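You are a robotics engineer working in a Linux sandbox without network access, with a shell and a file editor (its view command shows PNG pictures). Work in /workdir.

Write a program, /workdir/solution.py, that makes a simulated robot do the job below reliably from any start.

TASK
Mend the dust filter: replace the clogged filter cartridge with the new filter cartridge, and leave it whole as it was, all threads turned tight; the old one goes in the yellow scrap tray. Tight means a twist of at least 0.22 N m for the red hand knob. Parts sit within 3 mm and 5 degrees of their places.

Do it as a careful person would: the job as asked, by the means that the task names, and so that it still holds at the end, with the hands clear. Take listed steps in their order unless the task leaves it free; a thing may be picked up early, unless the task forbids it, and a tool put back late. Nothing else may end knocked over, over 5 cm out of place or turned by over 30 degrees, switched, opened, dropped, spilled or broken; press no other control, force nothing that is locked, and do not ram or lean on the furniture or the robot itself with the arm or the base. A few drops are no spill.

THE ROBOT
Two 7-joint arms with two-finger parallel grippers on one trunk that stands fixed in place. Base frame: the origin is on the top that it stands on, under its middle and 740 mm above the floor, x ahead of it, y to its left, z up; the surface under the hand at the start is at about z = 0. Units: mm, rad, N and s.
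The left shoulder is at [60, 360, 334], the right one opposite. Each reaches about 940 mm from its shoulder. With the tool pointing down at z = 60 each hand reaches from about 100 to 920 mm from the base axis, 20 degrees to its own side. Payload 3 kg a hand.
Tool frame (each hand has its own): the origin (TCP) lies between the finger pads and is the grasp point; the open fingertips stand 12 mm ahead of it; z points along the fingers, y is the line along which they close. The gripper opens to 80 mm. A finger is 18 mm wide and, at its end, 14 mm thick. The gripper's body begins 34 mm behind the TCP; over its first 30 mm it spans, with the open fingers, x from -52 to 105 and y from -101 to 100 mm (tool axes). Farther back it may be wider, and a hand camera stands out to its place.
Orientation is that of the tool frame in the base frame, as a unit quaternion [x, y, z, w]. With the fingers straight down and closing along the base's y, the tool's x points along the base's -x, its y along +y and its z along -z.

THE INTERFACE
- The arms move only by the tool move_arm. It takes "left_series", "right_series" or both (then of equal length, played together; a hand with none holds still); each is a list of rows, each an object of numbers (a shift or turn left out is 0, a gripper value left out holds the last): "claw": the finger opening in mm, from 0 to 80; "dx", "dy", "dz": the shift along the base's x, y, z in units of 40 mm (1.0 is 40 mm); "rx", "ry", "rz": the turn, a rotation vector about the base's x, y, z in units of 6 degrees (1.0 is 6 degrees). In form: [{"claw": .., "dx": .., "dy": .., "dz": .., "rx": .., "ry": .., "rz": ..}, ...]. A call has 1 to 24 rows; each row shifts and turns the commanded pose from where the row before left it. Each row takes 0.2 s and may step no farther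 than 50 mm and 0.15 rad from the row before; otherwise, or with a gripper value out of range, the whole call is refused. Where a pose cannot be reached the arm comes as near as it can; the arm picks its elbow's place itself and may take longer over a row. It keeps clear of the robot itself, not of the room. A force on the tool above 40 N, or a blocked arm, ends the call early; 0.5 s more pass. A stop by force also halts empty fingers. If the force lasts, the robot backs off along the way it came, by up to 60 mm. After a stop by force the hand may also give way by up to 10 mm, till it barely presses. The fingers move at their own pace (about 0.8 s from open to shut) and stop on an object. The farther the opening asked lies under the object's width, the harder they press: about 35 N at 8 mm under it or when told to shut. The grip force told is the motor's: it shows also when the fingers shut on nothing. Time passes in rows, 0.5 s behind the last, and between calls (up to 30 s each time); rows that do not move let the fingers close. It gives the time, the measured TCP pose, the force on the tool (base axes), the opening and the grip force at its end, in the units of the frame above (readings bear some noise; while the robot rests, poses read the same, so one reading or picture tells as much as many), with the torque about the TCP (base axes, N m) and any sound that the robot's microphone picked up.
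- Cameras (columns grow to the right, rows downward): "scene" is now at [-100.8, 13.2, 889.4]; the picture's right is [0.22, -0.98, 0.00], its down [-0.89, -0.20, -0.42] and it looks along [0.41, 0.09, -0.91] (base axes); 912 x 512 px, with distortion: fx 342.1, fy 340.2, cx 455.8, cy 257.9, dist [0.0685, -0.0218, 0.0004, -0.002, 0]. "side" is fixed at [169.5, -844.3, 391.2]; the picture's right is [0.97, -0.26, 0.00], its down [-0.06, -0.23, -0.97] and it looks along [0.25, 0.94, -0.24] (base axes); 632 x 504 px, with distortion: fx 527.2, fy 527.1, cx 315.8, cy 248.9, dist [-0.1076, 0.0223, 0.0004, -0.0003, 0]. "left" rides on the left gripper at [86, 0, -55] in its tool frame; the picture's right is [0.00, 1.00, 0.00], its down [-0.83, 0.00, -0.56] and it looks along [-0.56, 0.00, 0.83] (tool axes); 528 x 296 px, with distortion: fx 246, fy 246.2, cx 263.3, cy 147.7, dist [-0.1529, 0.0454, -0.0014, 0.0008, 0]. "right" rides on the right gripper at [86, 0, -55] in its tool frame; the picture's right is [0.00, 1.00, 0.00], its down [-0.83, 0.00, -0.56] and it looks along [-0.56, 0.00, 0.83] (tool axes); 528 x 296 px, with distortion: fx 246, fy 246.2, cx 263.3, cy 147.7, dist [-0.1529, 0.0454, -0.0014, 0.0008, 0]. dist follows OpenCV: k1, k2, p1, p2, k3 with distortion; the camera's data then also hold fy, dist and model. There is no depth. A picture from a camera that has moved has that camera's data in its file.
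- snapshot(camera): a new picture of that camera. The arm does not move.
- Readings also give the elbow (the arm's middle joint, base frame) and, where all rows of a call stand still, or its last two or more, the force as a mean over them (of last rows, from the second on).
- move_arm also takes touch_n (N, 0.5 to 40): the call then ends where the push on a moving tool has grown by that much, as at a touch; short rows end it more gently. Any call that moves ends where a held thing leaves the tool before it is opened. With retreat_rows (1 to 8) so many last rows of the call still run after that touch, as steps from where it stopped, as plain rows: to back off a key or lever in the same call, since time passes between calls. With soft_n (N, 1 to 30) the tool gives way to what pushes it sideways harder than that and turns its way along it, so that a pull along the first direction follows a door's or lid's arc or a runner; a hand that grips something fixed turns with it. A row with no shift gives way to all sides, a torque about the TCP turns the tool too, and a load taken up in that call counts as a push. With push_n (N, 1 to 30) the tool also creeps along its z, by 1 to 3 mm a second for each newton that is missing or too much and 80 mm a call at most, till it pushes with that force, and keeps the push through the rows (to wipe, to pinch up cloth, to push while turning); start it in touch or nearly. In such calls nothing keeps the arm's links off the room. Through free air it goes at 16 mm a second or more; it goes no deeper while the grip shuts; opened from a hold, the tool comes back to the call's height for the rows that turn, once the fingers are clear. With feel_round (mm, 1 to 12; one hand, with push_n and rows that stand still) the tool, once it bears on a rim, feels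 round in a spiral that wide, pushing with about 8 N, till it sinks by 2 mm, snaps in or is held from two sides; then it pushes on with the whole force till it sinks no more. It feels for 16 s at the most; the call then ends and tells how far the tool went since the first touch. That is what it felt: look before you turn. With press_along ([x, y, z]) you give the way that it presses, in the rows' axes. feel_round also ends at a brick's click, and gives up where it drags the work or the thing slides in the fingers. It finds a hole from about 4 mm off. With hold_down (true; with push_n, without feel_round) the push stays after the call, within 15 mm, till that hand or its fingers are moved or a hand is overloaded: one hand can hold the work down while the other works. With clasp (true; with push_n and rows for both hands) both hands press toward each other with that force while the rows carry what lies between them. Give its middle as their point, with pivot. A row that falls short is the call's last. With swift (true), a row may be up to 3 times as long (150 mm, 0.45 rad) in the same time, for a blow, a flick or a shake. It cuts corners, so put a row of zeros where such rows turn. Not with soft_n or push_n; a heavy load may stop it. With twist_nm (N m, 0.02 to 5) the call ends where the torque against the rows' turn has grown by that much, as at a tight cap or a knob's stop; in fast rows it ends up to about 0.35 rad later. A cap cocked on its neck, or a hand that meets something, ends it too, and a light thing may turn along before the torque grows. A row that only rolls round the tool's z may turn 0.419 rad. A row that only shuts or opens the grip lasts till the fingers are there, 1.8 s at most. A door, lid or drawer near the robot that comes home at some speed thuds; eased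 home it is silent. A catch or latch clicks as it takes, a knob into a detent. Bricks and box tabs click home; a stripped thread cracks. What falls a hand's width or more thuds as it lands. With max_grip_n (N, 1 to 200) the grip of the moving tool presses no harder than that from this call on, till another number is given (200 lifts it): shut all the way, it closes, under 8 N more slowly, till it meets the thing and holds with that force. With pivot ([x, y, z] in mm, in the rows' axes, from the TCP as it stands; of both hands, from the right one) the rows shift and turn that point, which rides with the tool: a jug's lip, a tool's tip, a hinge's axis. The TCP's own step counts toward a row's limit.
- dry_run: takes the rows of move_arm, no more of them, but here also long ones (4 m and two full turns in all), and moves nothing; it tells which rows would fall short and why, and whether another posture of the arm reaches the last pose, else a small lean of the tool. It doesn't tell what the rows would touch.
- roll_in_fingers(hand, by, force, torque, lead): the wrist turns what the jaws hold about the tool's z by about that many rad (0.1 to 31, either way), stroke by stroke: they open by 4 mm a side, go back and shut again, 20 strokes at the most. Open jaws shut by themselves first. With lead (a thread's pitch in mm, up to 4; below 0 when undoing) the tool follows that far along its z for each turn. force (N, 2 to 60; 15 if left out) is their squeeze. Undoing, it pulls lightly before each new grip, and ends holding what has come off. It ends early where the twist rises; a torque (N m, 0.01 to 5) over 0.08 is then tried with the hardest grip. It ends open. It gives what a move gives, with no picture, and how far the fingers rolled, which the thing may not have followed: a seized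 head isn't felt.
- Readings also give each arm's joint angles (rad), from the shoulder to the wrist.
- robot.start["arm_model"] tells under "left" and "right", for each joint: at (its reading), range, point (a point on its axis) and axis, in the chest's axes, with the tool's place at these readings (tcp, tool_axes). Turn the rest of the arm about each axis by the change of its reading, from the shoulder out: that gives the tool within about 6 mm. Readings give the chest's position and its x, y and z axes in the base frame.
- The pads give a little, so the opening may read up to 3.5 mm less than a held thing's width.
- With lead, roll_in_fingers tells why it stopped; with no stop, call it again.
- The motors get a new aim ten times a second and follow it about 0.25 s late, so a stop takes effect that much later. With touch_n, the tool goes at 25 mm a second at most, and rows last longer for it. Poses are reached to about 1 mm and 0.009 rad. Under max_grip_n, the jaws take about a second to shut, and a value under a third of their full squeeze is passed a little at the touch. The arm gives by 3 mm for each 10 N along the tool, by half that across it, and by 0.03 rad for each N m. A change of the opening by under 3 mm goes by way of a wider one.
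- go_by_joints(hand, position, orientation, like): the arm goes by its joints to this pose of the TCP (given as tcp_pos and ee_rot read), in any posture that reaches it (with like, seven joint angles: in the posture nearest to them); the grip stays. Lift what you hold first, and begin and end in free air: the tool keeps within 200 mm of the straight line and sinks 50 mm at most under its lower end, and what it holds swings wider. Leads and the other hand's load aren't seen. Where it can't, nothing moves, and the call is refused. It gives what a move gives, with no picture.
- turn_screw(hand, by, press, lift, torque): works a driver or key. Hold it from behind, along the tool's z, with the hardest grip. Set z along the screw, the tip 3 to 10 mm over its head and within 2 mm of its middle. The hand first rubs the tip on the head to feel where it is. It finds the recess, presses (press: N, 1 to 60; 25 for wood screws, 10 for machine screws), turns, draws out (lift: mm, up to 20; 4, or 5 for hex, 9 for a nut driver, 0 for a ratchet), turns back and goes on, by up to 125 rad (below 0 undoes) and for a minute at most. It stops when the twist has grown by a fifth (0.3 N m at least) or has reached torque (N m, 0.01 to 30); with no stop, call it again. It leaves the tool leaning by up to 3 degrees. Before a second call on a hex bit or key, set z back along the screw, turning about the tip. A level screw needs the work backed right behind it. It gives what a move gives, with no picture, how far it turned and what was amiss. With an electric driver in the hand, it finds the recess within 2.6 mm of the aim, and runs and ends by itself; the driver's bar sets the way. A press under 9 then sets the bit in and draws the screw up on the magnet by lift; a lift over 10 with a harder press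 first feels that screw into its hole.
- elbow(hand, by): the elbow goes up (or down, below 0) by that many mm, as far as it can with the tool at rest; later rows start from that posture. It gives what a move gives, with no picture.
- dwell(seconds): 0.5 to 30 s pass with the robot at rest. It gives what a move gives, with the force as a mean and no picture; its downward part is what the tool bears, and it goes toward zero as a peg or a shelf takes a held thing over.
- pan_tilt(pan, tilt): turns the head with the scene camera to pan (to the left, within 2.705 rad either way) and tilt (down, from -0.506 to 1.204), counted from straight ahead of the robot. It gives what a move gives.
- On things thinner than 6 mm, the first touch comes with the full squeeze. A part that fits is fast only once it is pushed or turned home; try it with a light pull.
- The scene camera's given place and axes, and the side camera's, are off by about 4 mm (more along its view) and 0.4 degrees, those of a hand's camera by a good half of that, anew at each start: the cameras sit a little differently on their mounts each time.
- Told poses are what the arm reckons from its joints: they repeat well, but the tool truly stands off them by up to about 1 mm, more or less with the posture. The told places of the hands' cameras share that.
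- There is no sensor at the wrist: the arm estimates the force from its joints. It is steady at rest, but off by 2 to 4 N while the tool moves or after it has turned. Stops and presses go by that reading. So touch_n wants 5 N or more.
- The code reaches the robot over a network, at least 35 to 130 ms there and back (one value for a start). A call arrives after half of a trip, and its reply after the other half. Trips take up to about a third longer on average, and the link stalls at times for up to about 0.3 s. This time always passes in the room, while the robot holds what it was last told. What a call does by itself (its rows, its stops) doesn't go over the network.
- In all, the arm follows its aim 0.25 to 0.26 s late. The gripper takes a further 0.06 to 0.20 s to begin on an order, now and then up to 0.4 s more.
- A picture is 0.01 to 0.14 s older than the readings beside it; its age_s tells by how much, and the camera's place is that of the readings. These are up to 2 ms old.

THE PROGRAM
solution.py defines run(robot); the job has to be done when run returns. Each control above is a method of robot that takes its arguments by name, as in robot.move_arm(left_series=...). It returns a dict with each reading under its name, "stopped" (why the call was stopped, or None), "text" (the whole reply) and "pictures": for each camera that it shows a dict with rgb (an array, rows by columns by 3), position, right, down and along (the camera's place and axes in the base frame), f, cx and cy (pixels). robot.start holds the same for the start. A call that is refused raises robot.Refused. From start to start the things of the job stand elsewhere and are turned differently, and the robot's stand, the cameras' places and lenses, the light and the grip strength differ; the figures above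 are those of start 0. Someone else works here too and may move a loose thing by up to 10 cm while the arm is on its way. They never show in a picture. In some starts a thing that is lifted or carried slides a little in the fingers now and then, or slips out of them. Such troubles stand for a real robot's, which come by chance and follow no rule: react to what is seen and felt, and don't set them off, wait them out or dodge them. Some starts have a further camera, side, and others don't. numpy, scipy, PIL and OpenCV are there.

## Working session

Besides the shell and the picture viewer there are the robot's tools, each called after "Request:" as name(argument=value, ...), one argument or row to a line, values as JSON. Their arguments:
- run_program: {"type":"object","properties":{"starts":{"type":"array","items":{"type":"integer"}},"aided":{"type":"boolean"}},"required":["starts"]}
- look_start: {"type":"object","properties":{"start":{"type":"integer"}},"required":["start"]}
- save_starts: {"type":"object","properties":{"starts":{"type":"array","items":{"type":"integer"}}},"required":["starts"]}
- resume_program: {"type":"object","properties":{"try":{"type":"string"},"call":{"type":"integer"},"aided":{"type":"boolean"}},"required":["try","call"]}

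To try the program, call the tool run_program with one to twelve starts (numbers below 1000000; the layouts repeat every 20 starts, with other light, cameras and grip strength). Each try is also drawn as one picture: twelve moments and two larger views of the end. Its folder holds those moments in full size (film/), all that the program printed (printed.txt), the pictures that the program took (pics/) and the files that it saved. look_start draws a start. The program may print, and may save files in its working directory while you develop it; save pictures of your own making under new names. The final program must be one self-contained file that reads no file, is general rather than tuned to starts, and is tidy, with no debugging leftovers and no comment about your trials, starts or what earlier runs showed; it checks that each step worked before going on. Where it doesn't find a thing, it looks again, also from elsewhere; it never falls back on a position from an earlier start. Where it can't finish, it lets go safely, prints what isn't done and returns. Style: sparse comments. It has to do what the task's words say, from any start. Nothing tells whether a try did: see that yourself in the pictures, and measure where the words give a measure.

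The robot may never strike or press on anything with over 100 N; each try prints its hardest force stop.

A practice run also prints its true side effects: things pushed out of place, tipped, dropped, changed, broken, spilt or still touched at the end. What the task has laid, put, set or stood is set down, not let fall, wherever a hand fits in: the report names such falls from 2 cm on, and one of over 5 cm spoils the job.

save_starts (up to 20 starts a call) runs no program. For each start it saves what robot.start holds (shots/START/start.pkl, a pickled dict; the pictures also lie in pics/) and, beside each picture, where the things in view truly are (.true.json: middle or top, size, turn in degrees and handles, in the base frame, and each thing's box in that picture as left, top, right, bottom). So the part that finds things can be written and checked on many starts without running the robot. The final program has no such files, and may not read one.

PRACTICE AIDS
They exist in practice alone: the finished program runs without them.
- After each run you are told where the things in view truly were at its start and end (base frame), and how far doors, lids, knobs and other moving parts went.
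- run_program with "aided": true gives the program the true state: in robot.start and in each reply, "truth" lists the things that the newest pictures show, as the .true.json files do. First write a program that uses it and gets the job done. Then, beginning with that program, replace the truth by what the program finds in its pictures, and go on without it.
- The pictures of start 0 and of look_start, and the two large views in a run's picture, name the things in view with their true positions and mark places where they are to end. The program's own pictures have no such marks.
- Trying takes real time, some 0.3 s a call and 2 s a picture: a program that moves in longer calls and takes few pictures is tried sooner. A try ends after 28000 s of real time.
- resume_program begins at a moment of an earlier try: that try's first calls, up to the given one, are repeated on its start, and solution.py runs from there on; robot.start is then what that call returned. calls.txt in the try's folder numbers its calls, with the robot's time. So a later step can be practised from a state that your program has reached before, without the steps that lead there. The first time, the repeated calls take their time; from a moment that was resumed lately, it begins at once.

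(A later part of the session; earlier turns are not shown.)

```bash
cd /workdir; cat src/a_base.py src/a_things.py src/b_arm.py
```

```text
"""Change the cartridge of the dust filter.

Lengths are in mm and angles in degrees. A tool pose is (x, y, z, yaw, lean): the fingers close
along a level line, and the hand leans from upright toward the bearing yaw, camera uppermost.
"""
import math
import pickle, traceback  # DBG
from collections import namedtuple
from itertools import islice, product

import cv2
import numpy as np
from scipy.optimize import least_squares, minimize
from scipy.spatial.transform import Rotation

UP = np.array([0.0, 0.0, 1.0])
SQUARE = np.array([(1, 1), (-1, 1), (-1, -1), (1, -1)])
TRAVEL_HEIGHT = 300.0
LEANS = (-35, -16, 0, 16, 30, 46, 55, 62)
ROD_TOP, THREAD_TOP, PITCH = 165.0, 156.0, 1.25
TRAY_SIZE, TRAY_FLOOR, TRAY_RIM = np.array([150.0, 140.0]), 4.0, 35.0
LEAFLET_HEIGHT, LEAFLET_SLOPE = 265.0, 0.577
TIGHT = 0.22  # N m

Place = namedtuple('Place', 'centre axes')
# Where the fingers can take a part: `level` along and `side` beside its axis, from the end `way`
# and within `widest` of it. The hand sets it down with that end `rest` from upright, within `leans`.
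Hold = namedtuple('Hold', 'level way widest leans side rest', defaults=(0, 0))


class Failure(Exception):
    """The job can't go on."""


class Retry(Exception):
    """A step went wrong in a way that a fresh look may mend."""


def unit_vector(v):
    v = np.asarray(v, float)
    return v / np.linalg.norm(v, axis=-1, keepdims=True)


def heading(angle):
    a = np.radians(angle)
    return np.stack([np.cos(a), np.sin(a), np.zeros_like(a)], -1)


def bearing(v):
    return np.degrees(np.arctan2(v[..., 1], v[..., 0]))


def slant_of(axis):
    return math.degrees(math.acos(np.clip(axis[2], -1, 1)))


def wrap(angle, period=360.0):
    return (angle + period / 2) % period - period / 2


def ramp(value, zero, one):
    return np.clip((value - zero) / (one - zero), 0, 1)


def apart(a, b):
    """The distance between points as seen from above."""
    return np.linalg.norm(np.asarray(a)[..., :2] - np.asarray(b)[..., :2], axis=-1)


def turned(spin, slant=0.0, roll=0.0):
    """The axes of a body that is rolled about its own axis and slants toward the bearing spin."""
    return Rotation.from_euler('ZYZ', [spin, slant, roll], degrees=True).as_matrix()


def tool_axes(pose):
    pose = np.asarray(pose, float)
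    out, lean = heading(pose[..., 3]), np.radians(pose[..., 4:5])
    return np.stack([np.sin(lean) * UP - np.cos(lean) * out, heading(pose[..., 3] + 90),
                     -np.sin(lean) * out - np.cos(lean) * UP], -1)


def raised(pose, by):
    return np.asarray(pose, float) + [0, 0, by, 0, 0]


def at_height(pose, z):
    return raised(pose, z - pose[2])


def drawn_back(pose, by):
    return pose - by * tool_axes(pose)[..., 2] @ np.eye(3, 5)


def chain(a, b, radius):
    count = max(2, math.ceil(np.linalg.norm(np.subtract(a, b)) / radius) + 1)
    return np.c_[np.linspace(a, b, count), np.full(count, float(radius))]


def lathe(*rings, centre=0):
    """Points round a convex body, from its (radius, height) rings."""
    return np.vstack([centre + r * heading(np.arange(0, 360, 12 if r > 12 else 30)) + z * UP for r, z in rings])


class Thing:
    """Something to be found in pictures, drawn as a stack of convex bodies (colour, points).

    A stance is a (height of the centre, slant, roll) in which it can rest on the table.
    """

    def __init__(self, name, height, bodies, fallen=(), period=0):
        self.name, self.height = name, height
        self.stances = [(height / 2, 0, 0), *fallen]
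        self.spins = np.arange(0, period or 1, 15)
        self.colours, solids = zip(*bodies)
        self.points = np.vstack(solids) - height / 2 * UP
        self.radius = self.points[:, 0].max()
        self.cuts = np.cumsum([0] + [len(solid) for solid in solids])
        self.levels = np.array([solid[:, 2].mean() - height / 2 for solid in solids])
        self.place = None

    def outline(self, place):
        return place.centre + self.points @ place.axes.T

    def upright(self, foot, spin=0.0):
        return Place(foot + self.height / 2 * UP, turned(spin))

    def along(self, distance):
        """The point on its axis at that distance from its foot."""
        return self.place.centre + np.multiply.outer(distance - self.height / 2, self.place.axes[:, 2])

    @property
    def spin(self):
        return bearing(self.place.axes[:, 0])

    @property
    def fallen(self):
        return slant_of(self.place.axes[:, 2]) > 9


class Part(Thing):
    """A part of the filter, whose foot belongs `seat` above the table; it is fitted at the lean `lean`."""

    def __init__(self, *looks, holds, width, seat, lean, balls, mark=None):
        super().__init__(*looks)
        self.holds, self.grip, self.width, self.seat, self.lean = holds, holds[0].level, width, seat, lean
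        self.opening = min(80, width + 22)
        self.balls, self.mark = np.array(balls, float), mark
        self.mounted = False

    def spheres(self, foot=None):
        levels, radii = self.balls.T
        return np.c_[self.along(levels) if foot is None else foot + np.outer(levels, UP), radii]


def make_things():
    lobes = [('red', lathe((7.5, 10.5), (7.5, 23.5), centre=14.3 * heading(a))) for a in range(0, 360, 72)]
    knob = Part('knob', 24,
                [('red', lathe((17.3, 10), (17.3, 24))), ('red', lathe((10.5, 0), (10.5, 10))), *lobes,
                 (None, lathe((4.5, 0))), (None, lathe((6.2, 24)))],
                [(16, 44, 36), (19, 90, 36), (12, 180, 0)], 72,
                holds=[Hold(16, 1, 245, (-22, 45))], width=41, seat=148, lean=0, balls=[(14, 23)],
                mark=Thing('brass ring', 24, [('not red', lathe((6.2, 24)))]))
    collar = ('dark', lathe((19.2, 92), (19.2, 108)))
    bowl = Part('bowl', 108, [('cream', lathe((39, 0), (39, 85), (28, 92))), collar],
                [(40, 90, 0), (53, 139, 0), (54, 180, 0)],
                holds=[Hold(108, 1, 75, (-75, 75)), *(Hold(7, -1, 45, (-35, 60), side, 90) for side in (-38, 38))],
                width=39.6, seat=40, lean=30, balls=[(22, 44), (62, 45), (96, 23)],
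                mark=Thing('collar', 108, [collar]))
    old, new = (Part(name, 75,
                     [(caps, lathe((28, 67), (28, 75))), (caps, lathe((28, 0), (28, 8))),
                      (None, lathe((26, 8), (26, 67))), (None, lathe((14, 0))), (None, lathe((14, 75)))],
                     [(28, 90, 0)], holds=[Hold(64, 1, 95, (-45, 75)), Hold(11, -1, 95, (-45, 75))],
                     width=55, seat=40, lean=55, balls=[(18, 32), (38, 30), (57, 32)])
                for name, caps in (('clogged cartridge', 'brown'), ('new cartridge', 'orange')))
    box = np.array([(*corner, z) for corner in SQUARE * TRAY_SIZE / 2 for z in (0, TRAY_RIM)])
    strip = np.array([(LEAFLET_SLOPE * z + 4, y, z) for y in (-210, 210) for z in (0, 120)])
    return (knob, bowl, old, new, Thing('tray', TRAY_RIM, [('yellow', box)], period=180),
            Thing('leaflet', 120, [('cream', strip)]))


class Arm:
    """Kinematics of one arm, for many poses at once."""

    BODY = np.array([(0, y, -62, 32) for y in (-72, -36, 0, 36, 72)]
                    + [(-25, 0, -62, 28), (86, 0, -58, 25), (60, 0, -95, 25),
                       (-45, 0, -41, 7), (98, 0, -41, 7),
                       (0, 0, -120, 48), (0, 0, -170, 52), (0, 0, -230, 58)], float)

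    def __init__(self, name, start):
        model = start['arm_model'][name]
        chest, frame = np.array(start['chest position']), np.array(start['chest axes'])
        self.name = name
        self.home = np.array(model['at'])
        self.low, self.high = np.array(model['range']).T
        self.low[5] = -0.3  # short of the wrist's flip
        self.points = np.array(model['point']) @ frame + chest
        self.axes = unit_vector(np.array(model['axis']) @ frame)
        self.tcp = np.array(model['tcp']) @ frame + chest
        self.tool = (np.array(model['tool_axes']) @ frame).T
        self.shoulder = self.points[1]
        self.side = np.sign(self.shoulder[1])

    def forward(self, q):
        turn, shift = np.tile(np.eye(3), (len(q), 1, 1)), np.zeros((len(q), 3))
        points, axes = [], []
        for i, (point, axis) in enumerate(zip(self.points, self.axes)):
            points.append(turn @ point + shift)
            axes.append(turn @ axis)
            turn = turn @ Rotation.from_rotvec(np.outer(q[:, i] - self.home[i], axis)).as_matrix()
            shift = points[-1] - turn @ point
        return turn @ self.tcp + shift, turn @ self.tool, np.stack(points, 1), np.stack(axes, 1)

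    def solve(self, poses):
        """Elbow-up joint angles for the poses, and how far (rad) each stays inside the limits."""
        poses = np.atleast_2d(poses)
        goal = tool_axes(poses)
        wrist = poses[:, :3] - 230 * goal[:, :, 2]
        swing = bearing(wrist - self.shoulder) - bearing(self.tcp - self.shoulder)
        roll = poses[:, 3] - (bearing(self.tool[:, 1]) - 90) - swing
        q = np.tile(self.home, (len(poses), 1))
        q[:, 0] += np.radians(swing) * self.axes[0, 2]
        q[:, 6] += np.radians(roll) * self.axes[6, 2]
        for _ in range(30):
            q = np.clip(q, self.low, self.high)
            tcp, axes, points, joints = self.forward(q)
            twist = Rotation.from_matrix(goal @ axes.transpose(0, 2, 1)).as_rotvec()
            error = np.c_[(poses[:, :3] - tcp) / 300, twist]
            jac_t = np.concatenate([np.cross(joints, tcp[:, None] - points) / 300, joints], 2)
            jac = jac_t.transpose(0, 2, 1)
            inverse = jac_t @ np.linalg.inv(jac @ jac_t + 1e-3 * np.eye(6))
            wish = np.zeros_like(q)
            wish[:, 2] = -0.3 * q[:, 2]
            step = wish + (inverse @ (error[..., None] - jac @ wish[..., None]))[..., 0]
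            q = q + step * np.minimum(1, 0.35 / (np.abs(step).max(1, keepdims=True) + 1e-9))
        margin = np.minimum(q - self.low, self.high - q).min(1)
        return q, np.where(np.linalg.norm(error, axis=1) < 0.01, margin, -1.0)

    def poses_round(self, point, leans, yaw=None, step=10):
        """Poses at the point for each lean, all round in whole steps from that yaw."""
        radial = bearing(point - self.shoulder)
        middle, count = radial if yaw is None else radial + wrap(yaw - radial, step), 216 // step
        return np.array([(*point, middle + i * step, lean) for lean in leans for i in range(-count, count + 1)], float)

    def hand_spheres(self, tcp, axes, gap):
        fingers = [(0, s * (gap / 2 + 7 + wide), z, 9 + wide)
                   for s in (-1, 1) for z, wide in ((3, 0), (-10, 2), (-24, 4))]
        local = np.vstack([self.BODY, fingers])
        centres = tcp[:, None] + local[:, :3] @ axes.transpose(0, 2, 1)
        return np.dstack([centres, np.broadcast_to(local[:, 3], centres.shape[:2])])

    def spheres(self, q, gap):
        """Spheres that cover the arm from above the elbow on."""
        tcp, axes, points, _ = self.forward(np.atleast_2d(q))
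        share = np.linspace(0, 1, 6)[:, None]
        centres = points[:, 3:4] * (1 - share) + points[:, 4:5] * share
        centres = np.concatenate([points[:, 2:3], centres], 1)
        links = np.dstack([centres, np.full(centres.shape[:2], 68.0)])
        return np.concatenate([self.hand_spheres(tcp, axes, gap), links], 1)


class Hand:
    """Moves one arm and keeps its readings, and the part that it carries."""

    CAMERA = np.array([86, 0, -55])

    def __init__(self, robot, name):
        self.robot, self.name = robot, name
        self.arm = Arm(name, robot.start)
        self.camera_error = np.zeros(6)
        self.aim = np.zeros(5)
        self.note(robot.start)
        self.aim_here()
        self.rest = np.array([330, 380 * self.arm.side, 400, 0, 34])
        self.rest_spheres = self.arm.spheres(self.arm.solve(self.rest)[0], 80)[0]
        self.load = self.held_at = self.held_gap = None
        self.barred = []

    def note(self, reply):
        def read(key):
            return np.array(reply[f'{self.name}_{key}'], float)
        self.axes = Rotation.from_quat(read('ee_rot')).as_matrix()
        yaw = self.aim[3] + wrap(bearing(self.axes[:, 1]) - 90 - self.aim[3])
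        lean = math.degrees(math.atan2(-self.axes[:, 2] @ heading(yaw), -self.axes[2, 2]))
        self.pose = np.r_[read('tcp_pos'), yaw, lean]
        self.joints, self.force = read('joint angles'), read('wrist_force')
        self.gap, self.twist = float(read('finger_gap')), read('ft_torque')[2]
        self.time = reply['time']  # DBG

    def aim_here(self):
        self.aim, self.aim_axes = self.pose.copy(), self.axes

    def rows(self, goal, step=45):
        """Rows along the straight way from the last aim to the goal."""
        change = goal - self.aim
        pure_roll = (np.allclose(self.aim_axes[:, 2], -UP, atol=1e-3)
                     and np.allclose(change[[0, 1, 4]], 0) and abs(change[2]) < 1.5)
        turn = math.hypot(change[3], change[4]) / (23 if pure_roll else 7.5)
        count = max(1, math.ceil(np.linalg.norm(change[:3]) / step), math.ceil(turn))
        axes = tool_axes(np.linspace(self.aim, goal, count + 1))
        axes[0] = self.aim_axes
        turns = Rotation.from_matrix(axes[1:] @ axes[:-1].transpose(0, 2, 1)).as_rotvec(degrees=True)
        self.aim, self.aim_axes = goal, axes[-1]
        return [dict(zip(('dx', 'dy', 'dz', 'rx', 'ry', 'rz'), map(float, np.r_[change[:3] / count / 40, w / 6])))
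                for w in turns]

    def play(self, rows, **options):
        """Run rows. False if they were stopped or the load was lost."""
        for i in range(0, len(rows), 24):
            reply = self.robot.move_arm(**{f'{self.name}_series': rows[i:i + 24]}, **options)
            self.note(reply)
            log(self, reply, options)  # DBG
            if reply['stopped'] or self.lost_load():
                self.aim_here()
                return False
        return True

    def lost_load(self):
        return self.load is not None and self.gap < min(10, self.held_gap - 5)

    def move(self, *goals, step=45, claw=None, still=0, **options):
        rows = [row for goal in goals for row in self.rows(np.array(goal, float), step)]
        if claw is not None:
            rows[0]['claw'] = float(claw)
        return self.play(rows + [{}] * still, **options)

    def go(self, *goals, **options):
        """Move through free air, and insist on getting there."""
        done = self.move(*goals, **options)
        if self.lost_load():
            raise Retry(f'the {self.load.name} slipped out of the fingers')
        miss = np.abs(self.pose - goals[-1])
        if not done or miss[:3].max() > 6 or miss[3:].max() > 4:
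            self.aim_here()
            if done:
                self.barred.append(goals[-1])
            raise Retry(f'the {self.name} hand did not get through')
        miss = self.pose[:3] - self.aim[:3]
        self.aim = self.aim + np.r_[miss - np.clip(miss, -1, 1), 0, 0]

    def feel(self, goal, force, expected=0.0):
        """Creep down toward the goal till something pushes back. True if nothing did.

        A touch that comes more than `expected` above the goal counts only if it comes twice.
        """
        for _ in range(4):
            before = self.pose
            done = self.move(goal, step=20, touch_n=force)
            if self.lost_load():
                raise Retry(f'the {self.load.name} slipped out of the fingers')
            if done or self.pose[2] < goal[2] + expected or before[2] - self.pose[2] < 3:
                break
        return done

    def settle(self, goal):
        """Take out the arm's small standing error at the goal."""
        for _ in range(4):
            miss = goal[:3] - self.pose[:3]
            if np.linalg.norm(miss[:2]) < 0.5 and abs(miss[2]) < 1.2:
                break
            self.go(self.aim + np.r_[miss / 2, 0, 0])

    def grip(self, opening, **options):
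        self.load = None
        self.play([{'claw': float(opening)}], **options)

    def take(self, part):
        self.load, self.held_at, self.held_gap = part, self.to_tool(part.place), self.gap

    def load_spheres(self, poses):
        levels, radii = self.load.balls.T
        held = self.held_at.centre + np.outer(levels - self.load.height / 2, self.held_at.axes[:, 2])
        centres = poses[:, None, :3] + held @ tool_axes(poses).transpose(0, 2, 1)
        return np.dstack([centres, np.broadcast_to(radii, centres.shape[:2])])

    @staticmethod
    def lowest(lean):
        """The least height of the TCP at which the hand clears the table."""
        across, along = math.sin(math.radians(lean)), math.cos(math.radians(lean))
        return 2 + max(9 * abs(across) + 12 * along, 52 * across - 34 * along, -105 * across - 34 * along)

    def swing(self, goal, joints):
        """Go to the goal joint by joint, into the given posture. False if that is refused."""
        try:
            reply = self.robot.go_by_joints(
                hand=self.name, position=goal[:3].tolist(), like=joints.tolist(),
                orientation=Rotation.from_matrix(tool_axes(goal)).as_quat().tolist())
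        except self.robot.Refused as why:  # DBGAS
            note('   refused', why)  # DBG
            return False
        self.aim = goal.copy()
        self.note(reply)
        self.aim_here()
        log(self, reply, {'swing': np.round(self.joints - joints, 1).tolist()})  # DBG
        return True

    def look(self):
        picture = snapshot(self.robot, self.name, self)  # DBG
        return View(picture, self)  # DBG
        return View(self.robot.snapshot(camera=self.name)['pictures'][self.name], self)  # FINAL

    def to_tool(self, place):
        return Place((place.centre - self.pose[:3]) @ self.axes, self.axes.T @ place.axes)

    def from_tool(self, place):
        return Place(self.pose[:3] + self.axes @ place.centre, self.axes @ place.axes)
```

```bash
cd /workdir; cat src/c_cam.py src/d_vision.py src/e_plan.py src/dbg.py
```

```text
class View:
    """A picture with its lens and pose, and how much each pixel has of each colour."""

    FINGER = [(x, y, z) for x in (-11, 11) for y, z in ((0, 13), (16, 13), (0, -14), (6, -40), (42, -40))]

    def __init__(self, picture, hand=None):
        self.told = (np.array(picture['position'], float),
                     np.array([picture['right'], picture['down'], picture['along']], float))
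        self.focal = np.array([picture['f'], picture.get('fy', picture['f'])], float)
        self.centre = np.array([picture['cx'], picture['cy']], float)
        self.dist = np.array(picture.get('dist', [0] * 5), float)
        self.correct(hand.camera_error if hand else np.zeros(6))
        self.shades = self.split_colours(np.asarray(picture['rgb'], np.float32))
        self.open = np.ones(self.shades['red'].shape, np.float32)
        for side in (-1, 1) if hand else ():
            finger = (self.FINGER + np.array([0, hand.gap / 2, 0])) * (1, side, 1)
            fill(self.open, self.pixels(hand.pose[:3] + finger @ hand.axes.T), 0)

    @staticmethod
    def split_colours(rgb):
        bright = rgb.max(2)
        grey = (np.ptp(rgb, axis=2) < 0.25 * bright) & (bright >= np.median(bright))
        white = np.float32(rgb[grey].mean(0) if grey.any() else bright.mean())
        hue, saturation, value = cv2.split(cv2.cvtColor(rgb / white, cv2.COLOR_RGB2HSV))

        def near(wanted, width):
            return ramp(np.abs(wrap(hue - wanted)), width + 4, width - 4)
        caps = near(22, 11) * ramp(value, 0.12, 0.25)
        soft = cv2.GaussianBlur(rgb / white, None, 1.0) + 0.01
        tint = 1 - 2 * soft[..., 2] / (soft[..., 0] + soft[..., 1])
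        cream = ramp(tint, 0.01, 0.06) * ramp(cv2.dilate(tint, np.ones((5, 5))), 0.35, 0.2)
        red = near(-4, 16) * ramp(saturation, 0.15, 0.4)
        return {'red': red, 'not red': 1 - red, 'cream': cream,
                'orange': caps * ramp(saturation, 0.3, 0.65),
                'brown': caps * ramp(saturation, 0.15, 0.4),
                'yellow': near(46, 12) * ramp(saturation, 0.3, 0.6),
                'dark': ramp(np.log(value + 0.01), -0.2, -1.6) * ramp(saturation, 0.5, 0.25)}

    def correct(self, error):
        """Take the camera to sit shifted (mm) and turned (degrees) in its own axes."""
        origin, frame = self.told
        self.origin = origin + error[:3] @ frame
        self.frame = Rotation.from_rotvec(error[3:], degrees=True).as_matrix() @ frame

    def pixels(self, points):
        q = (points - self.origin) @ self.frame.T
        depth = np.maximum(q[..., 2], 1.0)
        x, y = np.clip(q[..., 0] / depth, -2, 2), np.clip(q[..., 1] / depth, -2, 2)
        k1, k2, p1, p2, k3 = self.dist
        r = np.minimum(x * x + y * y, 3.0)
        gain = 1 + r * (k1 + r * (k2 + r * k3))
        bent = [x * gain + 2 * p1 * x * y + p2 * (r + 2 * x * x), y * gain + p1 * (r + 2 * y * y) + 2 * p2 * x * y]
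        return np.stack(bent, -1) * self.focal + self.centre

    def sample(self, image, points):
        """The image's values at a grid of points."""
        return cv2.remap(image, self.pixels(points).astype(np.float32), None, cv2.INTER_LINEAR)

    def match(self, thing, place):
        """How well the thing's colours fill their outlines and end there, and how much of that is in view."""
        centre, axes = place
        pixels = self.pixels(thing.outline(place))
        blur = int(np.clip(14 * self.focal[0] / np.linalg.norm(centre - self.origin), 7, 21)) | 1
        low, high = np.int32(pixels.min(0)) - blur, np.int32(pixels.max(0)) + blur
        start, end = np.maximum(low, 0), np.minimum(high, self.open.shape[::-1])
        if (end <= start).any() or (high - low).max() > 450:
            return 0.0, 0.0
        window, patch = (np.s_[a[1]:b[1], a[0]:b[0]] for a, b in ((start, end), (start - low, end - low)))
        depths = np.abs(thing.levels - (self.origin - centre) @ axes[:, 2])
        order = np.lexsort([-depths, [colour != 'cream' for colour in thing.colours]])  # the bowl is clear
        results = []
        for colour in set(thing.colours) - {None}:
            drawn = np.zeros(3 * (high - low)[::-1], np.float32)
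            for i in order:
                fill(drawn, 3 * (pixels[thing.cuts[i]:thing.cuts[i + 1]] - low) + 1, thing.colours[i] == colour)
            drawn = cv2.resize(drawn, tuple(high - low), interpolation=cv2.INTER_AREA)
            edge = drawn - cv2.blur(drawn, (blur, blur))
            inner, outer = (np.maximum(sign * edge[patch], 0) * self.open[window] for sign in (1, -1))
            inside, around = ((band * self.shades[colour][window]).sum() / (band.sum() + 1) for band in (inner, outer))
            results.append((inside - around, 2 * min(inner.sum(), outer.sum()) / (np.abs(edge).sum() + 1)))
        return np.mean(results, 0)


def fill(image, pixels, value):
    cv2.fillConvexPoly(image, cv2.convexHull(np.int32(np.round(pixels * 16))), float(value), cv2.LINE_8, 4)


SHIFT, SPIN, HEIGHT, TILT = (0, 1), (5,), (2,), (3, 4)


def likeness(thing, place, views):
    """How well the views, by how much they show of it, bear out the thing at this place (0 to 1)."""
    contrast, share = np.array([view.match(thing, place) for view in views]).T
    return contrast @ share / max(share.sum(), 0.5)


def refine(thing, place, views, free, reach=5.0):
    """The place nearby that fits best, moving only in the `free` ways, and its likeness."""
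    steps = np.eye(6)[list(free)] * reach * (1, 1, 1, 3, 3, 3)

    def moved(x):
        change = x @ steps
        return Place(place.centre + change[:3], Rotation.from_rotvec(change[3:], degrees=True).as_matrix() @ place.axes)

    x = np.zeros(len(free))
    for size in (1.0, 0.25):
        simplex = x + size * np.vstack([np.zeros(len(x)), np.eye(len(x))])
        best = minimize(lambda x: -likeness(thing, moved(x), views), x, method='Nelder-Mead',
                        options=dict(initial_simplex=simplex, xatol=0.02, fatol=1e-3, maxfev=40 * len(x)))
        x = best.x
    return moved(x), -best.fun


def best_of(fits):
    return max(fits, key=lambda fit: fit[1], default=(None, 0.0))


def best_fit(thing, seeds, views, free=SHIFT + SPIN):
    seeds = sorted(seeds, key=lambda place: -likeness(thing, place, views))
    return best_of(refine(thing, seed, views, free) for seed in seeds[:3])


def spread(points, distance):
    around = np.vstack([np.zeros(3), distance * heading(np.arange(0, 360, 60))])
    return (np.reshape(points, (-1, 1, 3)) + around).reshape(-1, 3)


def seeds_near(thing, place):
    return [Place(centre, turned(spin) @ place.axes) for centre in spread(place.centre, 8) for spin in thing.spins]


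def seeds_by_colour(thing, views, stance, allowed):
    """Places in this stance round the allowed spots where the views show most of the thing's colour."""
    (z, slant, roll), lift = stance, thing.levels[0]
    x, y = np.meshgrid(np.arange(-200, 720, 5.0), np.arange(-620, 621, 5.0))
    grid = np.dstack([x, y, np.full_like(x, z + lift * math.cos(math.radians(slant)))])
    colour = sum(view.sample(view.shades[thing.colours[0]] * view.open, grid) for view in views)
    colour /= np.maximum(sum(view.sample(view.open, grid) for view in views), 1)
    fine, coarse = (cv2.GaussianBlur(colour, None, size * thing.radius / 5) for size in (0.6, 1.4))
    blob = fine - coarse
    found = (blob == cv2.dilate(blob, np.ones((7, 7)))) & (blob > 0.02) & allowed(grid)
    spots = spread(grid[found][np.argsort(-blob[found])[:3]], 0.35 * thing.radius)
    turns = [turned(spin, slant, roll) for spin in (range(0, 360, 30) if slant % 180 else thing.spins)]
    return [Place(spot - lift * axes[:, 2], axes) for spot in spots for axes in turns]


def pinpoint(part, place, view):
    """The place of an upright part, made exact by its sharpest feature."""
    if part.mark is None or slant_of(place.axes[:, 2]) > 9:
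        return place
    exact, fit = refine(part.mark, place, [view], SHIFT, 1.0)
    return exact if fit > 0.25 and apart(exact.centre, place.centre) < 4 else place


def calibrate(top, sightings):
    """The knob's top and each hand's camera error, from the pixels where the hands saw that top."""
    def misses(x):
        found = [x[:3] / (10, 10, 0.6)]
        for error, seen in zip(x[3:].reshape(-1, 6), sightings):
            found.append(error / (2, 2, 2, 0.25, 0.25, 0.25))
            for view, pixel in seen:
                view.correct(error)
                found.append((view.pixels(top + x[:3]) - pixel) / 0.5)
        return np.concatenate(found)

    x = least_squares(misses, np.zeros(3 + 6 * len(sightings)), loss='soft_l1', f_scale=3).x
    return top + x[:3], x[3:].reshape(-1, 6)


class Bench:
    """What stands where, and the choice of poses and ways that keep clear of it."""

    def __init__(self, hands):
        self.hands = hands
        *self.parts, self.tray, self.leaflet = make_things()
        self.unit = None

    def in_tray(self, points, margin=0.0):
        centre, axes = self.tray.place
        return np.all(np.abs((points - centre) @ axes)[..., :2] < TRAY_SIZE / 2 + margin, -1)

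    def before_leaflet(self, points):
        """How far the points are in front of the leaflet's face, or above its top."""
        x, _, z = np.moveaxis((points - self.leaflet.along(0)) @ self.leaflet.place.axes, -1, 0)
        return np.maximum((LEAFLET_SLOPE * z - x - 2) / math.hypot(1, LEAFLET_SLOPE), z - LEAFLET_HEIGHT)

    def obstacles(self, hand, skip=None, at_unit=False):
        """Spheres round everything but the hand's own arm, the part `skip` and, if so, the unit's axis."""
        u = self.unit
        found = [[(0, 0, 22, 52), (45, 0, 75, 35)], chain((0, 0, 80), (-105, 0, 880), 32)]
        for s in (-1, 1):
            hose = u + np.array([(0, 0, 22), (0, s * 100, 22), (35, s * 135, 20), (135, s * 135, 12)])
            found += [chain(a, b, 16) for a, b in zip(hose, hose[1:])]
            found += [chain(u + (s * 42, -55, 0), u + (s * 42, 55, 0), 9),
                      chain(u + (-42, s * 55, 0), u + (42, s * 55, 0), 9)]
        found.append(np.c_[u + 28 * heading(np.arange(0, 360, 30)) + 22 * UP, np.full(12, 22)])
        if self.tray.place is not None:
            centre, axes = self.tray.place
            corners = centre + np.c_[SQUARE * TRAY_SIZE / 2, np.full(4, 6)] @ axes.T
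            found += [chain(a, b, 12) for a, b in zip(corners, np.roll(corners, 1, 0))]
        for other in self.hands:
            found.append(chain(other.arm.shoulder * (0.7, 1, 0.1), other.arm.shoulder, 90))
            if other is not hand:
                found += [other.rest_spheres + (0, 0, 0, 20), [(*other.arm.shoulder, 155)]]
        if not at_unit:
            found.append(chain(u + 45 * UP, u + (ROD_TOP - 6) * UP, 8))
        found += [p.spheres() for p in self.parts
                  if p is not skip and p.place is not None and not (at_unit and p.mounted)]
        return np.vstack(found)

    def clearance(self, spheres, obstacles, table=True):
        """Least room (mm) round each set of spheres: to obstacles, leaflet, walls and table."""
        centres, radii = spheres[..., :3], spheres[..., 3]
        squares = (centres ** 2).sum(-1)[..., None] - 2 * centres @ obstacles[:, :3].T + (obstacles[:, :3] ** 2).sum(1)
        room = (np.sqrt(np.maximum(squares, 0)) - obstacles[:, 3]).min(-1)
        x, y, z = np.moveaxis(centres - self.unit, -1, 0)
        room = np.minimum.reduce([room, self.before_leaflet(centres), 390 - x, 570 - y])
        if table:
            room = np.minimum(room, np.where(z > radii, 3 * (z - radii) + 20 + radii, z))
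        return (room - radii).min(-1)

    def rate(self, hand, poses, obstacles, gap=80, least_room=2):
        """How good each pose, and the way down to it, is for the hand (below 0: no good)."""
        over = poses.copy()
        over[:, 2] = np.maximum(poses[:, 2], TRAVEL_HEIGHT)
        q, margin = hand.arm.solve(np.vstack([poses, over]))
        room = self.clearance(hand.arm.spheres(q, gap), obstacles).reshape(2, -1).min(0) - least_room
        margin = np.minimum(margin, 2.0 - np.abs(q[:, 4])).reshape(2, -1).min(0)
        for spot in hand.barred:
            margin[(apart(poses, spot) < 50) & (np.abs(poses - spot)[:, 3:].max(1) < 22)] = -1
        ease = np.minimum(np.minimum(room / 45, margin / 0.55), 1)
        stretch = np.maximum(apart(poses, hand.arm.shoulder) - 450, 0)
        score = (ease + 0.002 * np.minimum(room, 80) + 0.1 * margin) / (1 + stretch / 350)
        return np.where((room > 0) & (margin > 0.1), score, -1.0)

    def lookouts(self, hand, point, distance, leans):
        """Three poses that face the point, with the camera in places far apart; and how far apart."""
        poses = hand.arm.poses_round(point, leans, step=18)
        poses = drawn_back(poses, distance)
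        poses = poses[self.rate(hand, poses, self.obstacles(hand)) > 0.3]
        if not len(poses):
            return poses, 0.0
        cameras = poses[:, :3] + tool_axes(poses) @ Hand.CAMERA
        gaps = np.minimum(np.linalg.norm(cameras[:, None] - cameras, axis=2), 110)
        gaps -= np.abs(poses[:, None] - poses)[..., 3:] @ (0.01, 0.1)
        least = np.minimum(np.minimum(gaps[:, :, None], gaps[:, None]), gaps)
        poses = poses[list(np.unravel_index(least.argmax(), least.shape))]
        return poses[np.argsort(-poses[:, 3])], least.max()

    def swings(self, hand, goal):
        """Clear ways for the empty hand to swing to the goal, as lists of (pose, posture); the shortest first."""
        obstacles, end = self.obstacles(hand), hand.arm.solve(goal)[0][0]

        def room(a, b):
            spheres = hand.arm.spheres(np.linspace(a, b, 20).reshape(-1, 7), 80)
            return self.clearance(spheres, obstacles).reshape(20, -1).min(0)

        least = min(12, room(hand.joints, hand.joints)[0] - 3, room(end, end)[0] - 3)
        if room(hand.joints, end)[0] > least:
            yield [(goal, end)]
        random = np.random.default_rng(0)
        middle = np.array([350, 220 * hand.arm.side, 420, 0, 30])
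        stops = random.dirichlet((1, 1, 1), 120) @ [hand.pose, goal, middle]
        stops[:, 3:] = random.uniform((min(hand.pose[3], goal[3]) - 30, 0), (max(hand.pose[3], goal[3]) + 30, 55), (120, 2))
        postures, margin = hand.arm.solve(stops)
        for i in np.argsort(np.linalg.norm(postures - (hand.joints + end) / 2, axis=1)):
            if margin[i] > 0.15 and min(room(hand.joints, postures[i]), room(postures[i], end)) > least:
                yield [(stops[i], postures[i]), (goal, end)]

    def route(self, hand, start, end):
        """The lowest clear way for the hand's load, as poses from above start to above end."""
        part, shoulder = hand.load, hand.arm.shoulder
        at_unit = part.mounted or min(apart(p, self.unit) for p in (start, end)) < 12
        obstacles = self.obstacles(hand, part, at_unit)
        count = 2 + int(max(apart(start, end) / 28, np.linalg.norm((end - start)[3:]) / 7))
        way = np.linspace(start, end, count)
        reach = np.linspace(apart(start, shoulder), apart(end, shoulder), count)
        swing = np.linspace(*(bearing(p[:3] - shoulder) for p in (start, end)), count)
        way[:, :2] = (shoulder + reach[:, None] * heading(swing))[:, :2]
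        lowest = max(start[2] + 15, end[2] + 20, ROD_TOP + 22 + part.grip if at_unit else 0)
        best = None
        for height in np.arange(min(lowest, TRAVEL_HEIGHT + 20), TRAVEL_HEIGHT + 40, 15):
            way[:, 2] = height
            room = np.minimum(self.clearance(hand.arm.spheres(hand.arm.solve(way)[0], part.width), obstacles),
                              self.clearance(hand.load_spheres(way), obstacles, table=False)).min()
            if room > 18:
                return way
            if best is None or room > best[0]:
                best = room, way.copy()
        if best[0] < -5:
            hand.barred.append(end)
            raise Retry(f'there is no clear way for the {part.name}')
        return best[1]

    def free_spots(self, part, hand, near, keep_clear=()):
        """Places on the table where the part could stand, the best first."""
        x, y = np.meshgrid(np.arange(-260, 130, 20.0), np.arange(-380, 381, 20.0))
        spots = self.unit + np.c_[x.ravel(), y.ravel(), np.zeros(x.size)]
        reach = apart(spots, hand.arm.shoulder)
        least = max(340 - 200 * math.sin(math.radians(part.lean)), 210)
        spots = spots[(reach > least) & (reach < 640) & (spots[:, 0] > 40) & ~self.in_tray(spots)]
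        obstacles = np.vstack([self.obstacles(hand, part), *keep_clear])
        room = self.clearance(np.array([part.spheres(spot) for spot in spots]), obstacles, table=False)
        cost = apart(spots, near) - 5 * np.minimum(room, 60)
        return [spots[i] for i in np.argsort(cost) if room[i] > 10]


DBG = {'n': 0, 'truth': {}, 'last': {}, 'log': open('log.txt', 'w', buffering=1)}  # DBG
NAMES = {'knob': 'red hand knob', 'bowl': 'filter bowl', 'clogged cartridge': 'clogged filter cartridge', 'new cartridge': 'new filter cartridge', 'tray': 'yellow scrap tray'}
def note(*what):  # DBG
    print(*what, file=DBG['log'])
def describe(thing, place, fit):
    if place is None: return 'none'
    s = '%s slant %d spin %d fit %.2f' % (np.round(place.centre, 1).tolist(), slant_of(place.axes[:, 2]), bearing(place.axes[:, 0]), fit)
    t = DBG['last'].get(NAMES[thing.name]) or DBG['truth'].get(NAMES[thing.name])
    if t:
        c = np.array(t['centre'], float); c[2] = np.mean(t['foot_top_z'])
        if thing.name == 'knob' and t['tilt'] < 8: c += heading(t['yaw'] + 180.)
        s += ' ERR %s tilt %d dspin %d' % (np.round(place.centre - c, 1).tolist(), t['tilt'], wrap(bearing(place.axes[:, 0]) - t['yaw'], 72))
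    return s
def log(hand, reply, options):  # DBG
    extra = [l for l in reply['text'].split('\n') if not l.startswith(('left_', 'right_', 'left j', 'right j', 'chest', 'head', 'time', 'stopped', 'stops so far'))]  # DBG
    note('   ', hand.name[0], reply['time'], np.round(hand.pose, 1).tolist(), 'e', np.round(hand.pose - hand.aim, 1).tolist(), 'F', hand.force.tolist(), 'T', hand.twist, 'g', hand.gap, 'q', np.round(hand.joints, 1).tolist(), options or '', (reply['stopped'] or '')[:90], extra or '')  # DBG
def snapshot(robot, name, hand=None):  # DBG
    reply = robot.snapshot(camera=name)  # DBG
    picture = reply['pictures'][name]  # DBG
    DBG['n'] += 1  # DBG
    truth = reply.get('truth') or []  # DBG
    DBG['last'] = {t['name']: t for t in truth}  # DBG
    DBG['truth'].update(DBG['last'])  # DBG
    state = None if hand is None else (hand.pose, hand.axes, hand.gap, hand.camera_error)  # DBG
    pickle.dump(dict(picture, state=state, truth=truth, tag=DBG.get('tag'), cam=name), open('s%03d.pkl' % DBG['n'], 'wb'))  # DBG
    note('    pic', DBG['n'], name, DBG.get('tag'))  # DBG
    return picture  # DBG
def inject(job, hand, way): pass
def spoil(job, part, aim): return aim
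```

```bash
cd /workdir; sed -n 1,330p src/f_job.py
```

```text
class Job:
    OUTLOOKS = ((330, 200, 34), (330, 380, 34), (400, 280, 10), (260, 170, 45))  # x, y, lean

    def __init__(self, robot):
        self.robot = robot
        self.hands = (Hand(robot, 'right'), Hand(robot, 'left'))
        self.bench = Bench(self.hands)
        self.knob, self.bowl, self.old, self.new = self.bench.parts
        self.turner, self.stroke_yaw = None, 0.0
        self.in_doubt, self.first_views = [], []

    def steps(self):
        return [('find the filter', self.find_filter),
                ('find the tray and the new cartridge', self.find_the_rest),
                ('take the knob off', self.take_knob_off),
                ('take the bowl off', self.take_bowl_off),
                ('put the clogged cartridge in the tray', self.scrap_old),
                ('fit the new cartridge', lambda: self.fit(self.new)),
                ('put the bowl back', lambda: self.fit(self.bowl)),
                ('screw the knob on and tighten it', self.put_knob_on),
                ('clear the hands', lambda: self.take_turn(None))]

    # Trying again

    def persist(self, step, tries=12):
        for attempt in range(tries):
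            try:
                if attempt:
                    self.back_off()
                    while self.in_doubt:
                        self.search(self.in_doubt[-1])
                        self.in_doubt.pop()
                step()
                self.in_doubt = []
                return
            except (Retry, self.robot.Refused) as trouble:
                print(f'Trying again: {trouble}.')
                note('RETRY', trouble, self.hands[0].time, self.hands[1].time)  # DBG
        raise Failure('it went wrong too often')

    def back_off(self):
        """Stand what is still held on the table, let go and raise the hands."""
        for hand in self.hands:
            hand.aim_here()
            if hand.load:
                hand.play([{}] * 3)
            if hand.load and not hand.lost_load():
                self.put_down(hand, self.parking(hand, hand.pose[4], hand.pose[3]))
            if hand.pose[2] < TRAVEL_HEIGHT - 5 or hand.gap < 75:
                hand.grip(min(hand.gap + 22, 80), max_grip_n=200)
                hand.go(at_height(hand.aim, max(hand.aim[2], TRAVEL_HEIGHT)), step=20)

    def give_up(self):
        for _ in range(3):
            try:
                self.back_off()
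                self.take_turn(None)
                return
            except (Retry, Failure, self.robot.Refused):
                for hand in self.hands:
                    hand.aim_here()
                    if hand.load and not hand.lost_load():
                        hand.move(at_height(hand.aim, 15), touch_n=7)
                        hand.grip(80)

    # Moving about

    def travel(self, hand, goal):
        """Bring the empty hand to the goal, by way of the travel height unless it is close by."""
        bench, change = self.bench, np.abs(goal - hand.pose)
        level = max(goal[2], hand.aim[2])
        line = np.linspace(at_height(hand.aim, level), at_height(goal, level), 8)
        close = change[:2].max() < 45 and change[3] < 100 and change[4] < 2
        if bench.unit is None or close and bench.rate(hand, line, bench.obstacles(hand), least_room=8).min() > 0:
            if level > hand.aim[2]:
                hand.go(line[0])
        else:
            if hand.pose[2] < TRAVEL_HEIGHT - 5:
                hand.go(at_height(hand.aim, TRAVEL_HEIGHT))
            ways = islice(bench.swings(hand, at_height(goal, max(goal[2], TRAVEL_HEIGHT))), 4)
            if not any(all(hand.swing(*stop) for stop in way) for way in ways):
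                hand.barred.append(goal)
                raise Retry(f'there is no clear way for the {hand.name} hand')
        hand.go(at_height(goal, hand.aim[2]), goal, step=35, claw=80)

    def take_turn(self, hand):
        for other in self.hands:
            if other is not hand and np.abs(other.pose - other.rest).max() > 15:
                self.travel(other, other.rest)

    # Looking

    def look_round(self, x, y, lean):
        views = []
        for hand in sorted(self.hands, key=lambda hand: hand.pose[1] * hand.arm.side):
            self.travel(hand, np.array([x, y * hand.arm.side, 400, 0, lean]))
            DBG['tag'] = 'survey'  # DBG
            views.append(hand.look())
        return views

    def sight(self, thing, views, allowed):
        """The likeliest of the thing's allowed places, on the table or on the rod."""
        unit = self.bench.unit
        twin = {self.old: self.new, self.new: self.old}.get(thing)

        def on_table(points):
            fine = allowed(points) & (apart(points, unit) > 45) & (points[..., 0] > unit[0] - 420)
            fine &= self.bench.before_leaflet(points) > 0.6 * thing.radius
            if twin and twin.place is not None:
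                fine &= apart(points, twin.place.centre) > 45
            return fine

        groups = [seeds_by_colour(thing, views, stance, on_table) for stance in thing.stances]
        if isinstance(thing, Part) and allowed(unit) and not (twin and twin.mounted):
            groups.append([thing.upright(unit + (thing.seat + lift) * UP, spin)
                           for lift in (0, 8, 16) for spin in thing.spins])
        return best_of(best_fit(thing, seeds, views) for seeds in groups)

    def search(self, thing):
        """Look over the table for the thing, and have a close look at whatever is like it."""
        wrong = []
        for outlook in self.OUTLOOKS:
            views = self.look_round(*outlook)
            for _ in range(3):
                place, fit = self.sight(thing, views, lambda p: np.all([apart(p, w) > 30 for w in wrong], 0))
                note('  sighted', thing.name, describe(thing, place, fit))  # DBG
                if fit < 0.12:
                    break
                thing.place = place
                if fit > 0.3 if thing is self.bench.tray else self.inspect(thing):
                    return
                wrong.append(place.centre)
        raise Failure(f'the {thing.name} is not to be seen')

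    def inspect(self, part):
        """Look at the part from three sides to learn how it lies. False if it isn't there."""
        rough = part.place
        choices = [(hand, *self.bench.lookouts(hand, rough.centre, part.height / 2 + away, (0, 25, 50)))
                   for away in (80, 150) for hand in self.hands]
        hand, poses, _ = max(choices, key=lambda choice: min(choice[2], 90) + 0.1 * len(choice[1]))
        if not len(poses):
            return False
        self.take_turn(hand)
        views = []
        for pose in poses:
            self.travel(hand, pose)
            DBG['tag'] = 'inspect ' + part.name  # DBG
            views.append(hand.look())
        place, fit = best_of([best_fit(part, seeds_near(part, rough), views),
                              self.sight(part, views, lambda points: apart(points, rough.centre) < 80)])
        note('  stance', part.name, describe(part, place, fit))  # DBG
        askew, better = refine(part, place, views, SHIFT + HEIGHT + TILT + SPIN)
        note('  askew', part.name, describe(part, askew, better))  # DBG
        if better > fit + 0.06 and part.outline(askew)[:, 2].min() > -3:
            place, fit = askew, better
        if part in (self.old, self.new) and place.axes[2, 2] < 0:
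            place = Place(place.centre, place.axes * (1, -1, -1))
        part.place = place
        part.mounted = apart(place.centre, self.bench.unit) < 35 and place.centre[2] > 60
        return fit > 0.28

    def locate(self, part, view):
        """Bring the part's place up to date from a close view."""
        place, fit = best_fit(part, seeds_near(part, part.place), [view])
        note('  locate', part.name, describe(part, place, fit))  # DBG
        doubtful = fit < 0.7 and not part.mounted
        if fit < 0.25 or doubtful and self.sight(part, [view], lambda p: apart(p, place.centre) < 120)[1] > fit + 0.1:
            raise Retry(f'the {part.name} is not as it was left')
        part.place = pinpoint(part, place, view)
        note('  pinpoint', part.name, describe(part, part.place, fit))  # DBG

    def find_filter(self):
        """Find the filter by its knob, and true up both hands' cameras on that."""
        knob, bench = self.knob, self.bench
        for outlook in self.OUTLOOKS:
            views = self.look_round(*outlook)
            stance = (knob.seat + knob.height / 2, 0, 0)
            place, fit = best_fit(knob, seeds_by_colour(knob, views, stance, lambda points: True), views)
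            note('  knob', describe(knob, place, fit))  # DBG
            if fit > 0.2:
                break
        else:
            raise Failure('the filter is not to be seen')
        self.set_unit(place.centre)
        self.find_leaflet(views)
        self.choose_turner()
        hands, sightings = sorted(self.hands, key=lambda hand: hand is self.turner), []
        for hand in hands:
            self.take_turn(hand)
            hand.camera_error = np.zeros(6)
            sightings.append([])
            for i, pose in enumerate(bench.lookouts(hand, knob.along(knob.height), 35, (0, 25))[0]):
                self.travel(hand, raised(pose, 0 if i else 35))
                DBG['tag'] = 'calib'  # DBG
                view = hand.look()
                seen, fit = best_fit(knob, seeds_near(knob, place), [view])
                note('  calib', describe(knob, seen, fit))  # DBG
                if fit > 0.45:
                    sightings[-1].append((view, view.pixels(pinpoint(knob, seen, view).centre + knob.height / 2 * UP)))
        if len(sightings[-1]) < 3:
            raise Retry('the knob is not where it seemed to be')
        top, errors = calibrate(place.centre + knob.height / 2 * UP, sightings)
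        for hand, error in zip(hands, errors):
            hand.camera_error = error
        self.set_unit(top)
        note('  unit', describe(self.bowl, self.bowl.place, 1), np.round(errors, 1).tolist(), self.turner.name, self.stroke_yaw)  # DBG
        self.first_views = views

    def set_unit(self, point):
        self.bench.unit = point * (1, 1, 0)
        for part in (self.knob, self.bowl, self.old):
            part.place, part.mounted = part.upright(self.bench.unit + part.seat * UP), True

    def find_leaflet(self, views):
        """Find the leaflet's foot; if it doesn't show, keep out of all that lies behind the hoses."""
        leaflet, unit = self.bench.leaflet, self.bench.unit
        seeds = [leaflet.upright(unit + (x, y, 0), spin)
                 for x in range(140, 240, 12) for y in range(-160, 161, 20) for spin in (-5, 0, 5)]
        place, fit = best_fit(leaflet, seeds, views)
        leaflet.place = place if fit > 0.14 else leaflet.upright(unit + (140, 0, 0))
        note('  leaflet', np.round(place.centre - unit), round(leaflet.spin), round(fit, 2))  # DBG

    def find_the_rest(self):
        for thing in (self.bench.tray, self.new):
            thing.place, fit = self.sight(thing, self.first_views, lambda points: True)
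            note('  first', thing.name, describe(thing, thing.place, fit))  # DBG
            if fit < 0.25 or thing.fallen:
                self.search(thing)

    # Choosing grasps

    def plan(self, part, foot, hands, end_yaw=None):
        """The best hand, grasp and end pose to stand the upright part with its foot there, or None."""
        bench, best = self.bench, (0, None)
        lobes = (part.spin, 36) if part is self.knob else ()
        for hand in hands:
            starts = hand.arm.poses_round(part.along(part.grip), [part.lean], *lobes)
            ends = hand.arm.poses_round(foot + part.grip * UP, [part.lean])
            if end_yaw is not None:
                ends[:, 3] = end_yaw
            first = bench.rate(hand, starts, bench.obstacles(hand, part, part.mounted), part.opening)
            second = bench.rate(hand, ends, bench.obstacles(hand, part, apart(foot, bench.unit) < 12), part.opening)
            both = np.minimum.outer(first, second)
            score = 2 * both + np.add.outer(first, second) - np.abs(np.subtract.outer(starts[:, 3], ends[:, 3])) / 900
            score = np.where(both > 0, np.maximum(score, 0.01), -1)
            i, j = np.unravel_index(score.argmax(), score.shape)
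            if score[i, j] > best[0]:
                best = score[i, j], (hand, starts[i], ends[j])
        note('  plan', part.name, round(best[0], 2), best[1] and (best[1][0].name, np.round(best[1][1]).tolist(), np.round(best[1][2]).tolist()))  # DBG
        return best[1]

    def loose_grasp(self, part):
        """The hand, grasp, hold and end lean that take the part however it lies and right it best; or None."""
        best = (-np.inf, None)
        leans = [part.lean] if part.mounted and part in (self.old, self.new) else LEANS
        for hold, hand in product(part.holds, self.hands):
            axis = hold.way * part.place.axes[:, 2]
            slant, point = slant_of(axis), part.along(hold.level)
            sideways = 9 < slant < 165
            point[2] = max(point[2], 17) + 4 * (sideways and part is not self.knob)
            line, period = (bearing(axis), 180) if sideways else (part.spin, 36 if part is self.knob else 18)
            poses = hand.arm.poses_round(point, leans, line, 18)
            poses[:, :3] += hold.side * heading(poses[:, 3] + 90)
            toward = heading(poses[:, 3]) @ axis > 0 if sideways else poses[:, 4] > 10
            upright = poses[:, 4] + (slant > 9) * np.where(toward, -slant, slant)
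            ends = np.clip(upright + hold.rest, hold.leans[0], hold.leans[1] + 17 * (slant > 135))
            tilt, askew = np.abs(upright + hold.rest - ends), np.abs(wrap(poses[:, 3] - line, period))
            fits = (np.abs(upright) <= hold.widest) & (tilt < 16) & (askew < (1 if part is self.bowl else 20))
            if part is self.knob:
                fits[:], ends = True, np.where(askew < 20, ends, np.clip(poses[:, 4], *hold.leans))
            if not fits.any():
                continue
            score = np.full(len(poses), -1.0)
            obstacles = self.bench.obstacles(hand, part, part.mounted)
            score[fits] = np.min([self.bench.rate(hand, drawn_back(poses[fits], back), obstacles, part.opening, -2)
                                  for back in {0, 25 * bool(hold.side)}], 0)
            worth = np.minimum(score, 0.9) - np.maximum(np.abs(upright + hold.rest - ends) - 8, 0) / 25 - askew / 60
            worth += 0.1 * (hand is self.turner) - np.abs(ends - part.lean) / 200 - hold.rest / 90
            i = np.where(score > 0, worth, -np.inf).argmax()
            if score[i] > 0 and worth[i] > best[0]:
                best = worth[i], (hand, poses[i], hold, ends[i])
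        note('  loose', part.name, round(best[0], 2), best[1] and (best[1][0].name, np.round(best[1][1]).tolist(), best[1][2].level, round(best[1][3])))  # DBG
        return best[1]

    def room_needed(self):
        """Spheres round the hands as they will stand to change the cartridge."""
        needed, bench = [], self.bench
        place, self.bowl.place = self.bowl.place, None
        for part, foot in ((self.old, bench.tray.along(TRAY_FLOOR)), (self.new, bench.unit + self.new.seat * UP)):
            plan = self.plan(part, foot, self.hands)
            if plan:
                needed += list(plan[0].arm.spheres(plan[0].arm.solve(np.array(plan[1:]))[0], 80))
        self.bowl.place = place
        return needed

    def parking(self, hand, lean, yaw):
        """A pose near that yaw that sets the load on a free spot, from which it can be fitted later."""
        part = hand.load
        keep_clear = self.room_needed() if part is self.bowl and not self.new.mounted else []
        taker = self.turner if part in (self.knob, self.bowl) else hand
        obstacles = self.bench.obstacles(hand, part)
        height = max(-(part.outline(hand.held_at) @ tool_axes([0, 0, 0, 0, lean])[2]).min(), hand.lowest(lean) + 1)
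        best = (0, None)
        for rank, spot in enumerate(self.bench.free_spots(part, taker, hand.pose, keep_clear)[:40]):
            poses = hand.arm.poses_round(spot + height * UP, [lean])
            score = self.bench.rate(hand, poses, obstacles, part.opening)
            free = self.bench.clearance(hand.load_spheres(poses), obstacles, table=False) > 8
            score = np.where(free & (score > 0), score + 0.2 - np.abs(poses[:, 3] - yaw) / 2000, -1)
            if score.max() > best[0]:
                best = score.max(), poses[score.argmax()]
            if best[0] > 1.0 - 0.015 * rank:
                break
        if best[1] is None:
            raise Failure(f'there is no room to set the {part.name} down')
        note('  parking', part.name, round(best[0], 2), np.round(best[1]).tolist())  # DBG
        return best[1]

    # Picking and placing

    def approach(self, part, choose):
        """Stand a hand over the part and look; returns the choice (hand, grasp, ...) for where it then is."""
        self.in_doubt = [part]
        for _ in range(4):
            choice = choose()
            if choice is None:
                raise Retry(f'no hand gets at the {part.name}')
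            hand, pose, *rest = choice
            self.take_turn(hand)
            lookout = drawn_back(raised(pose, 30 if part is self.knob else 50), 25)
            self.travel(hand, lookout)
```

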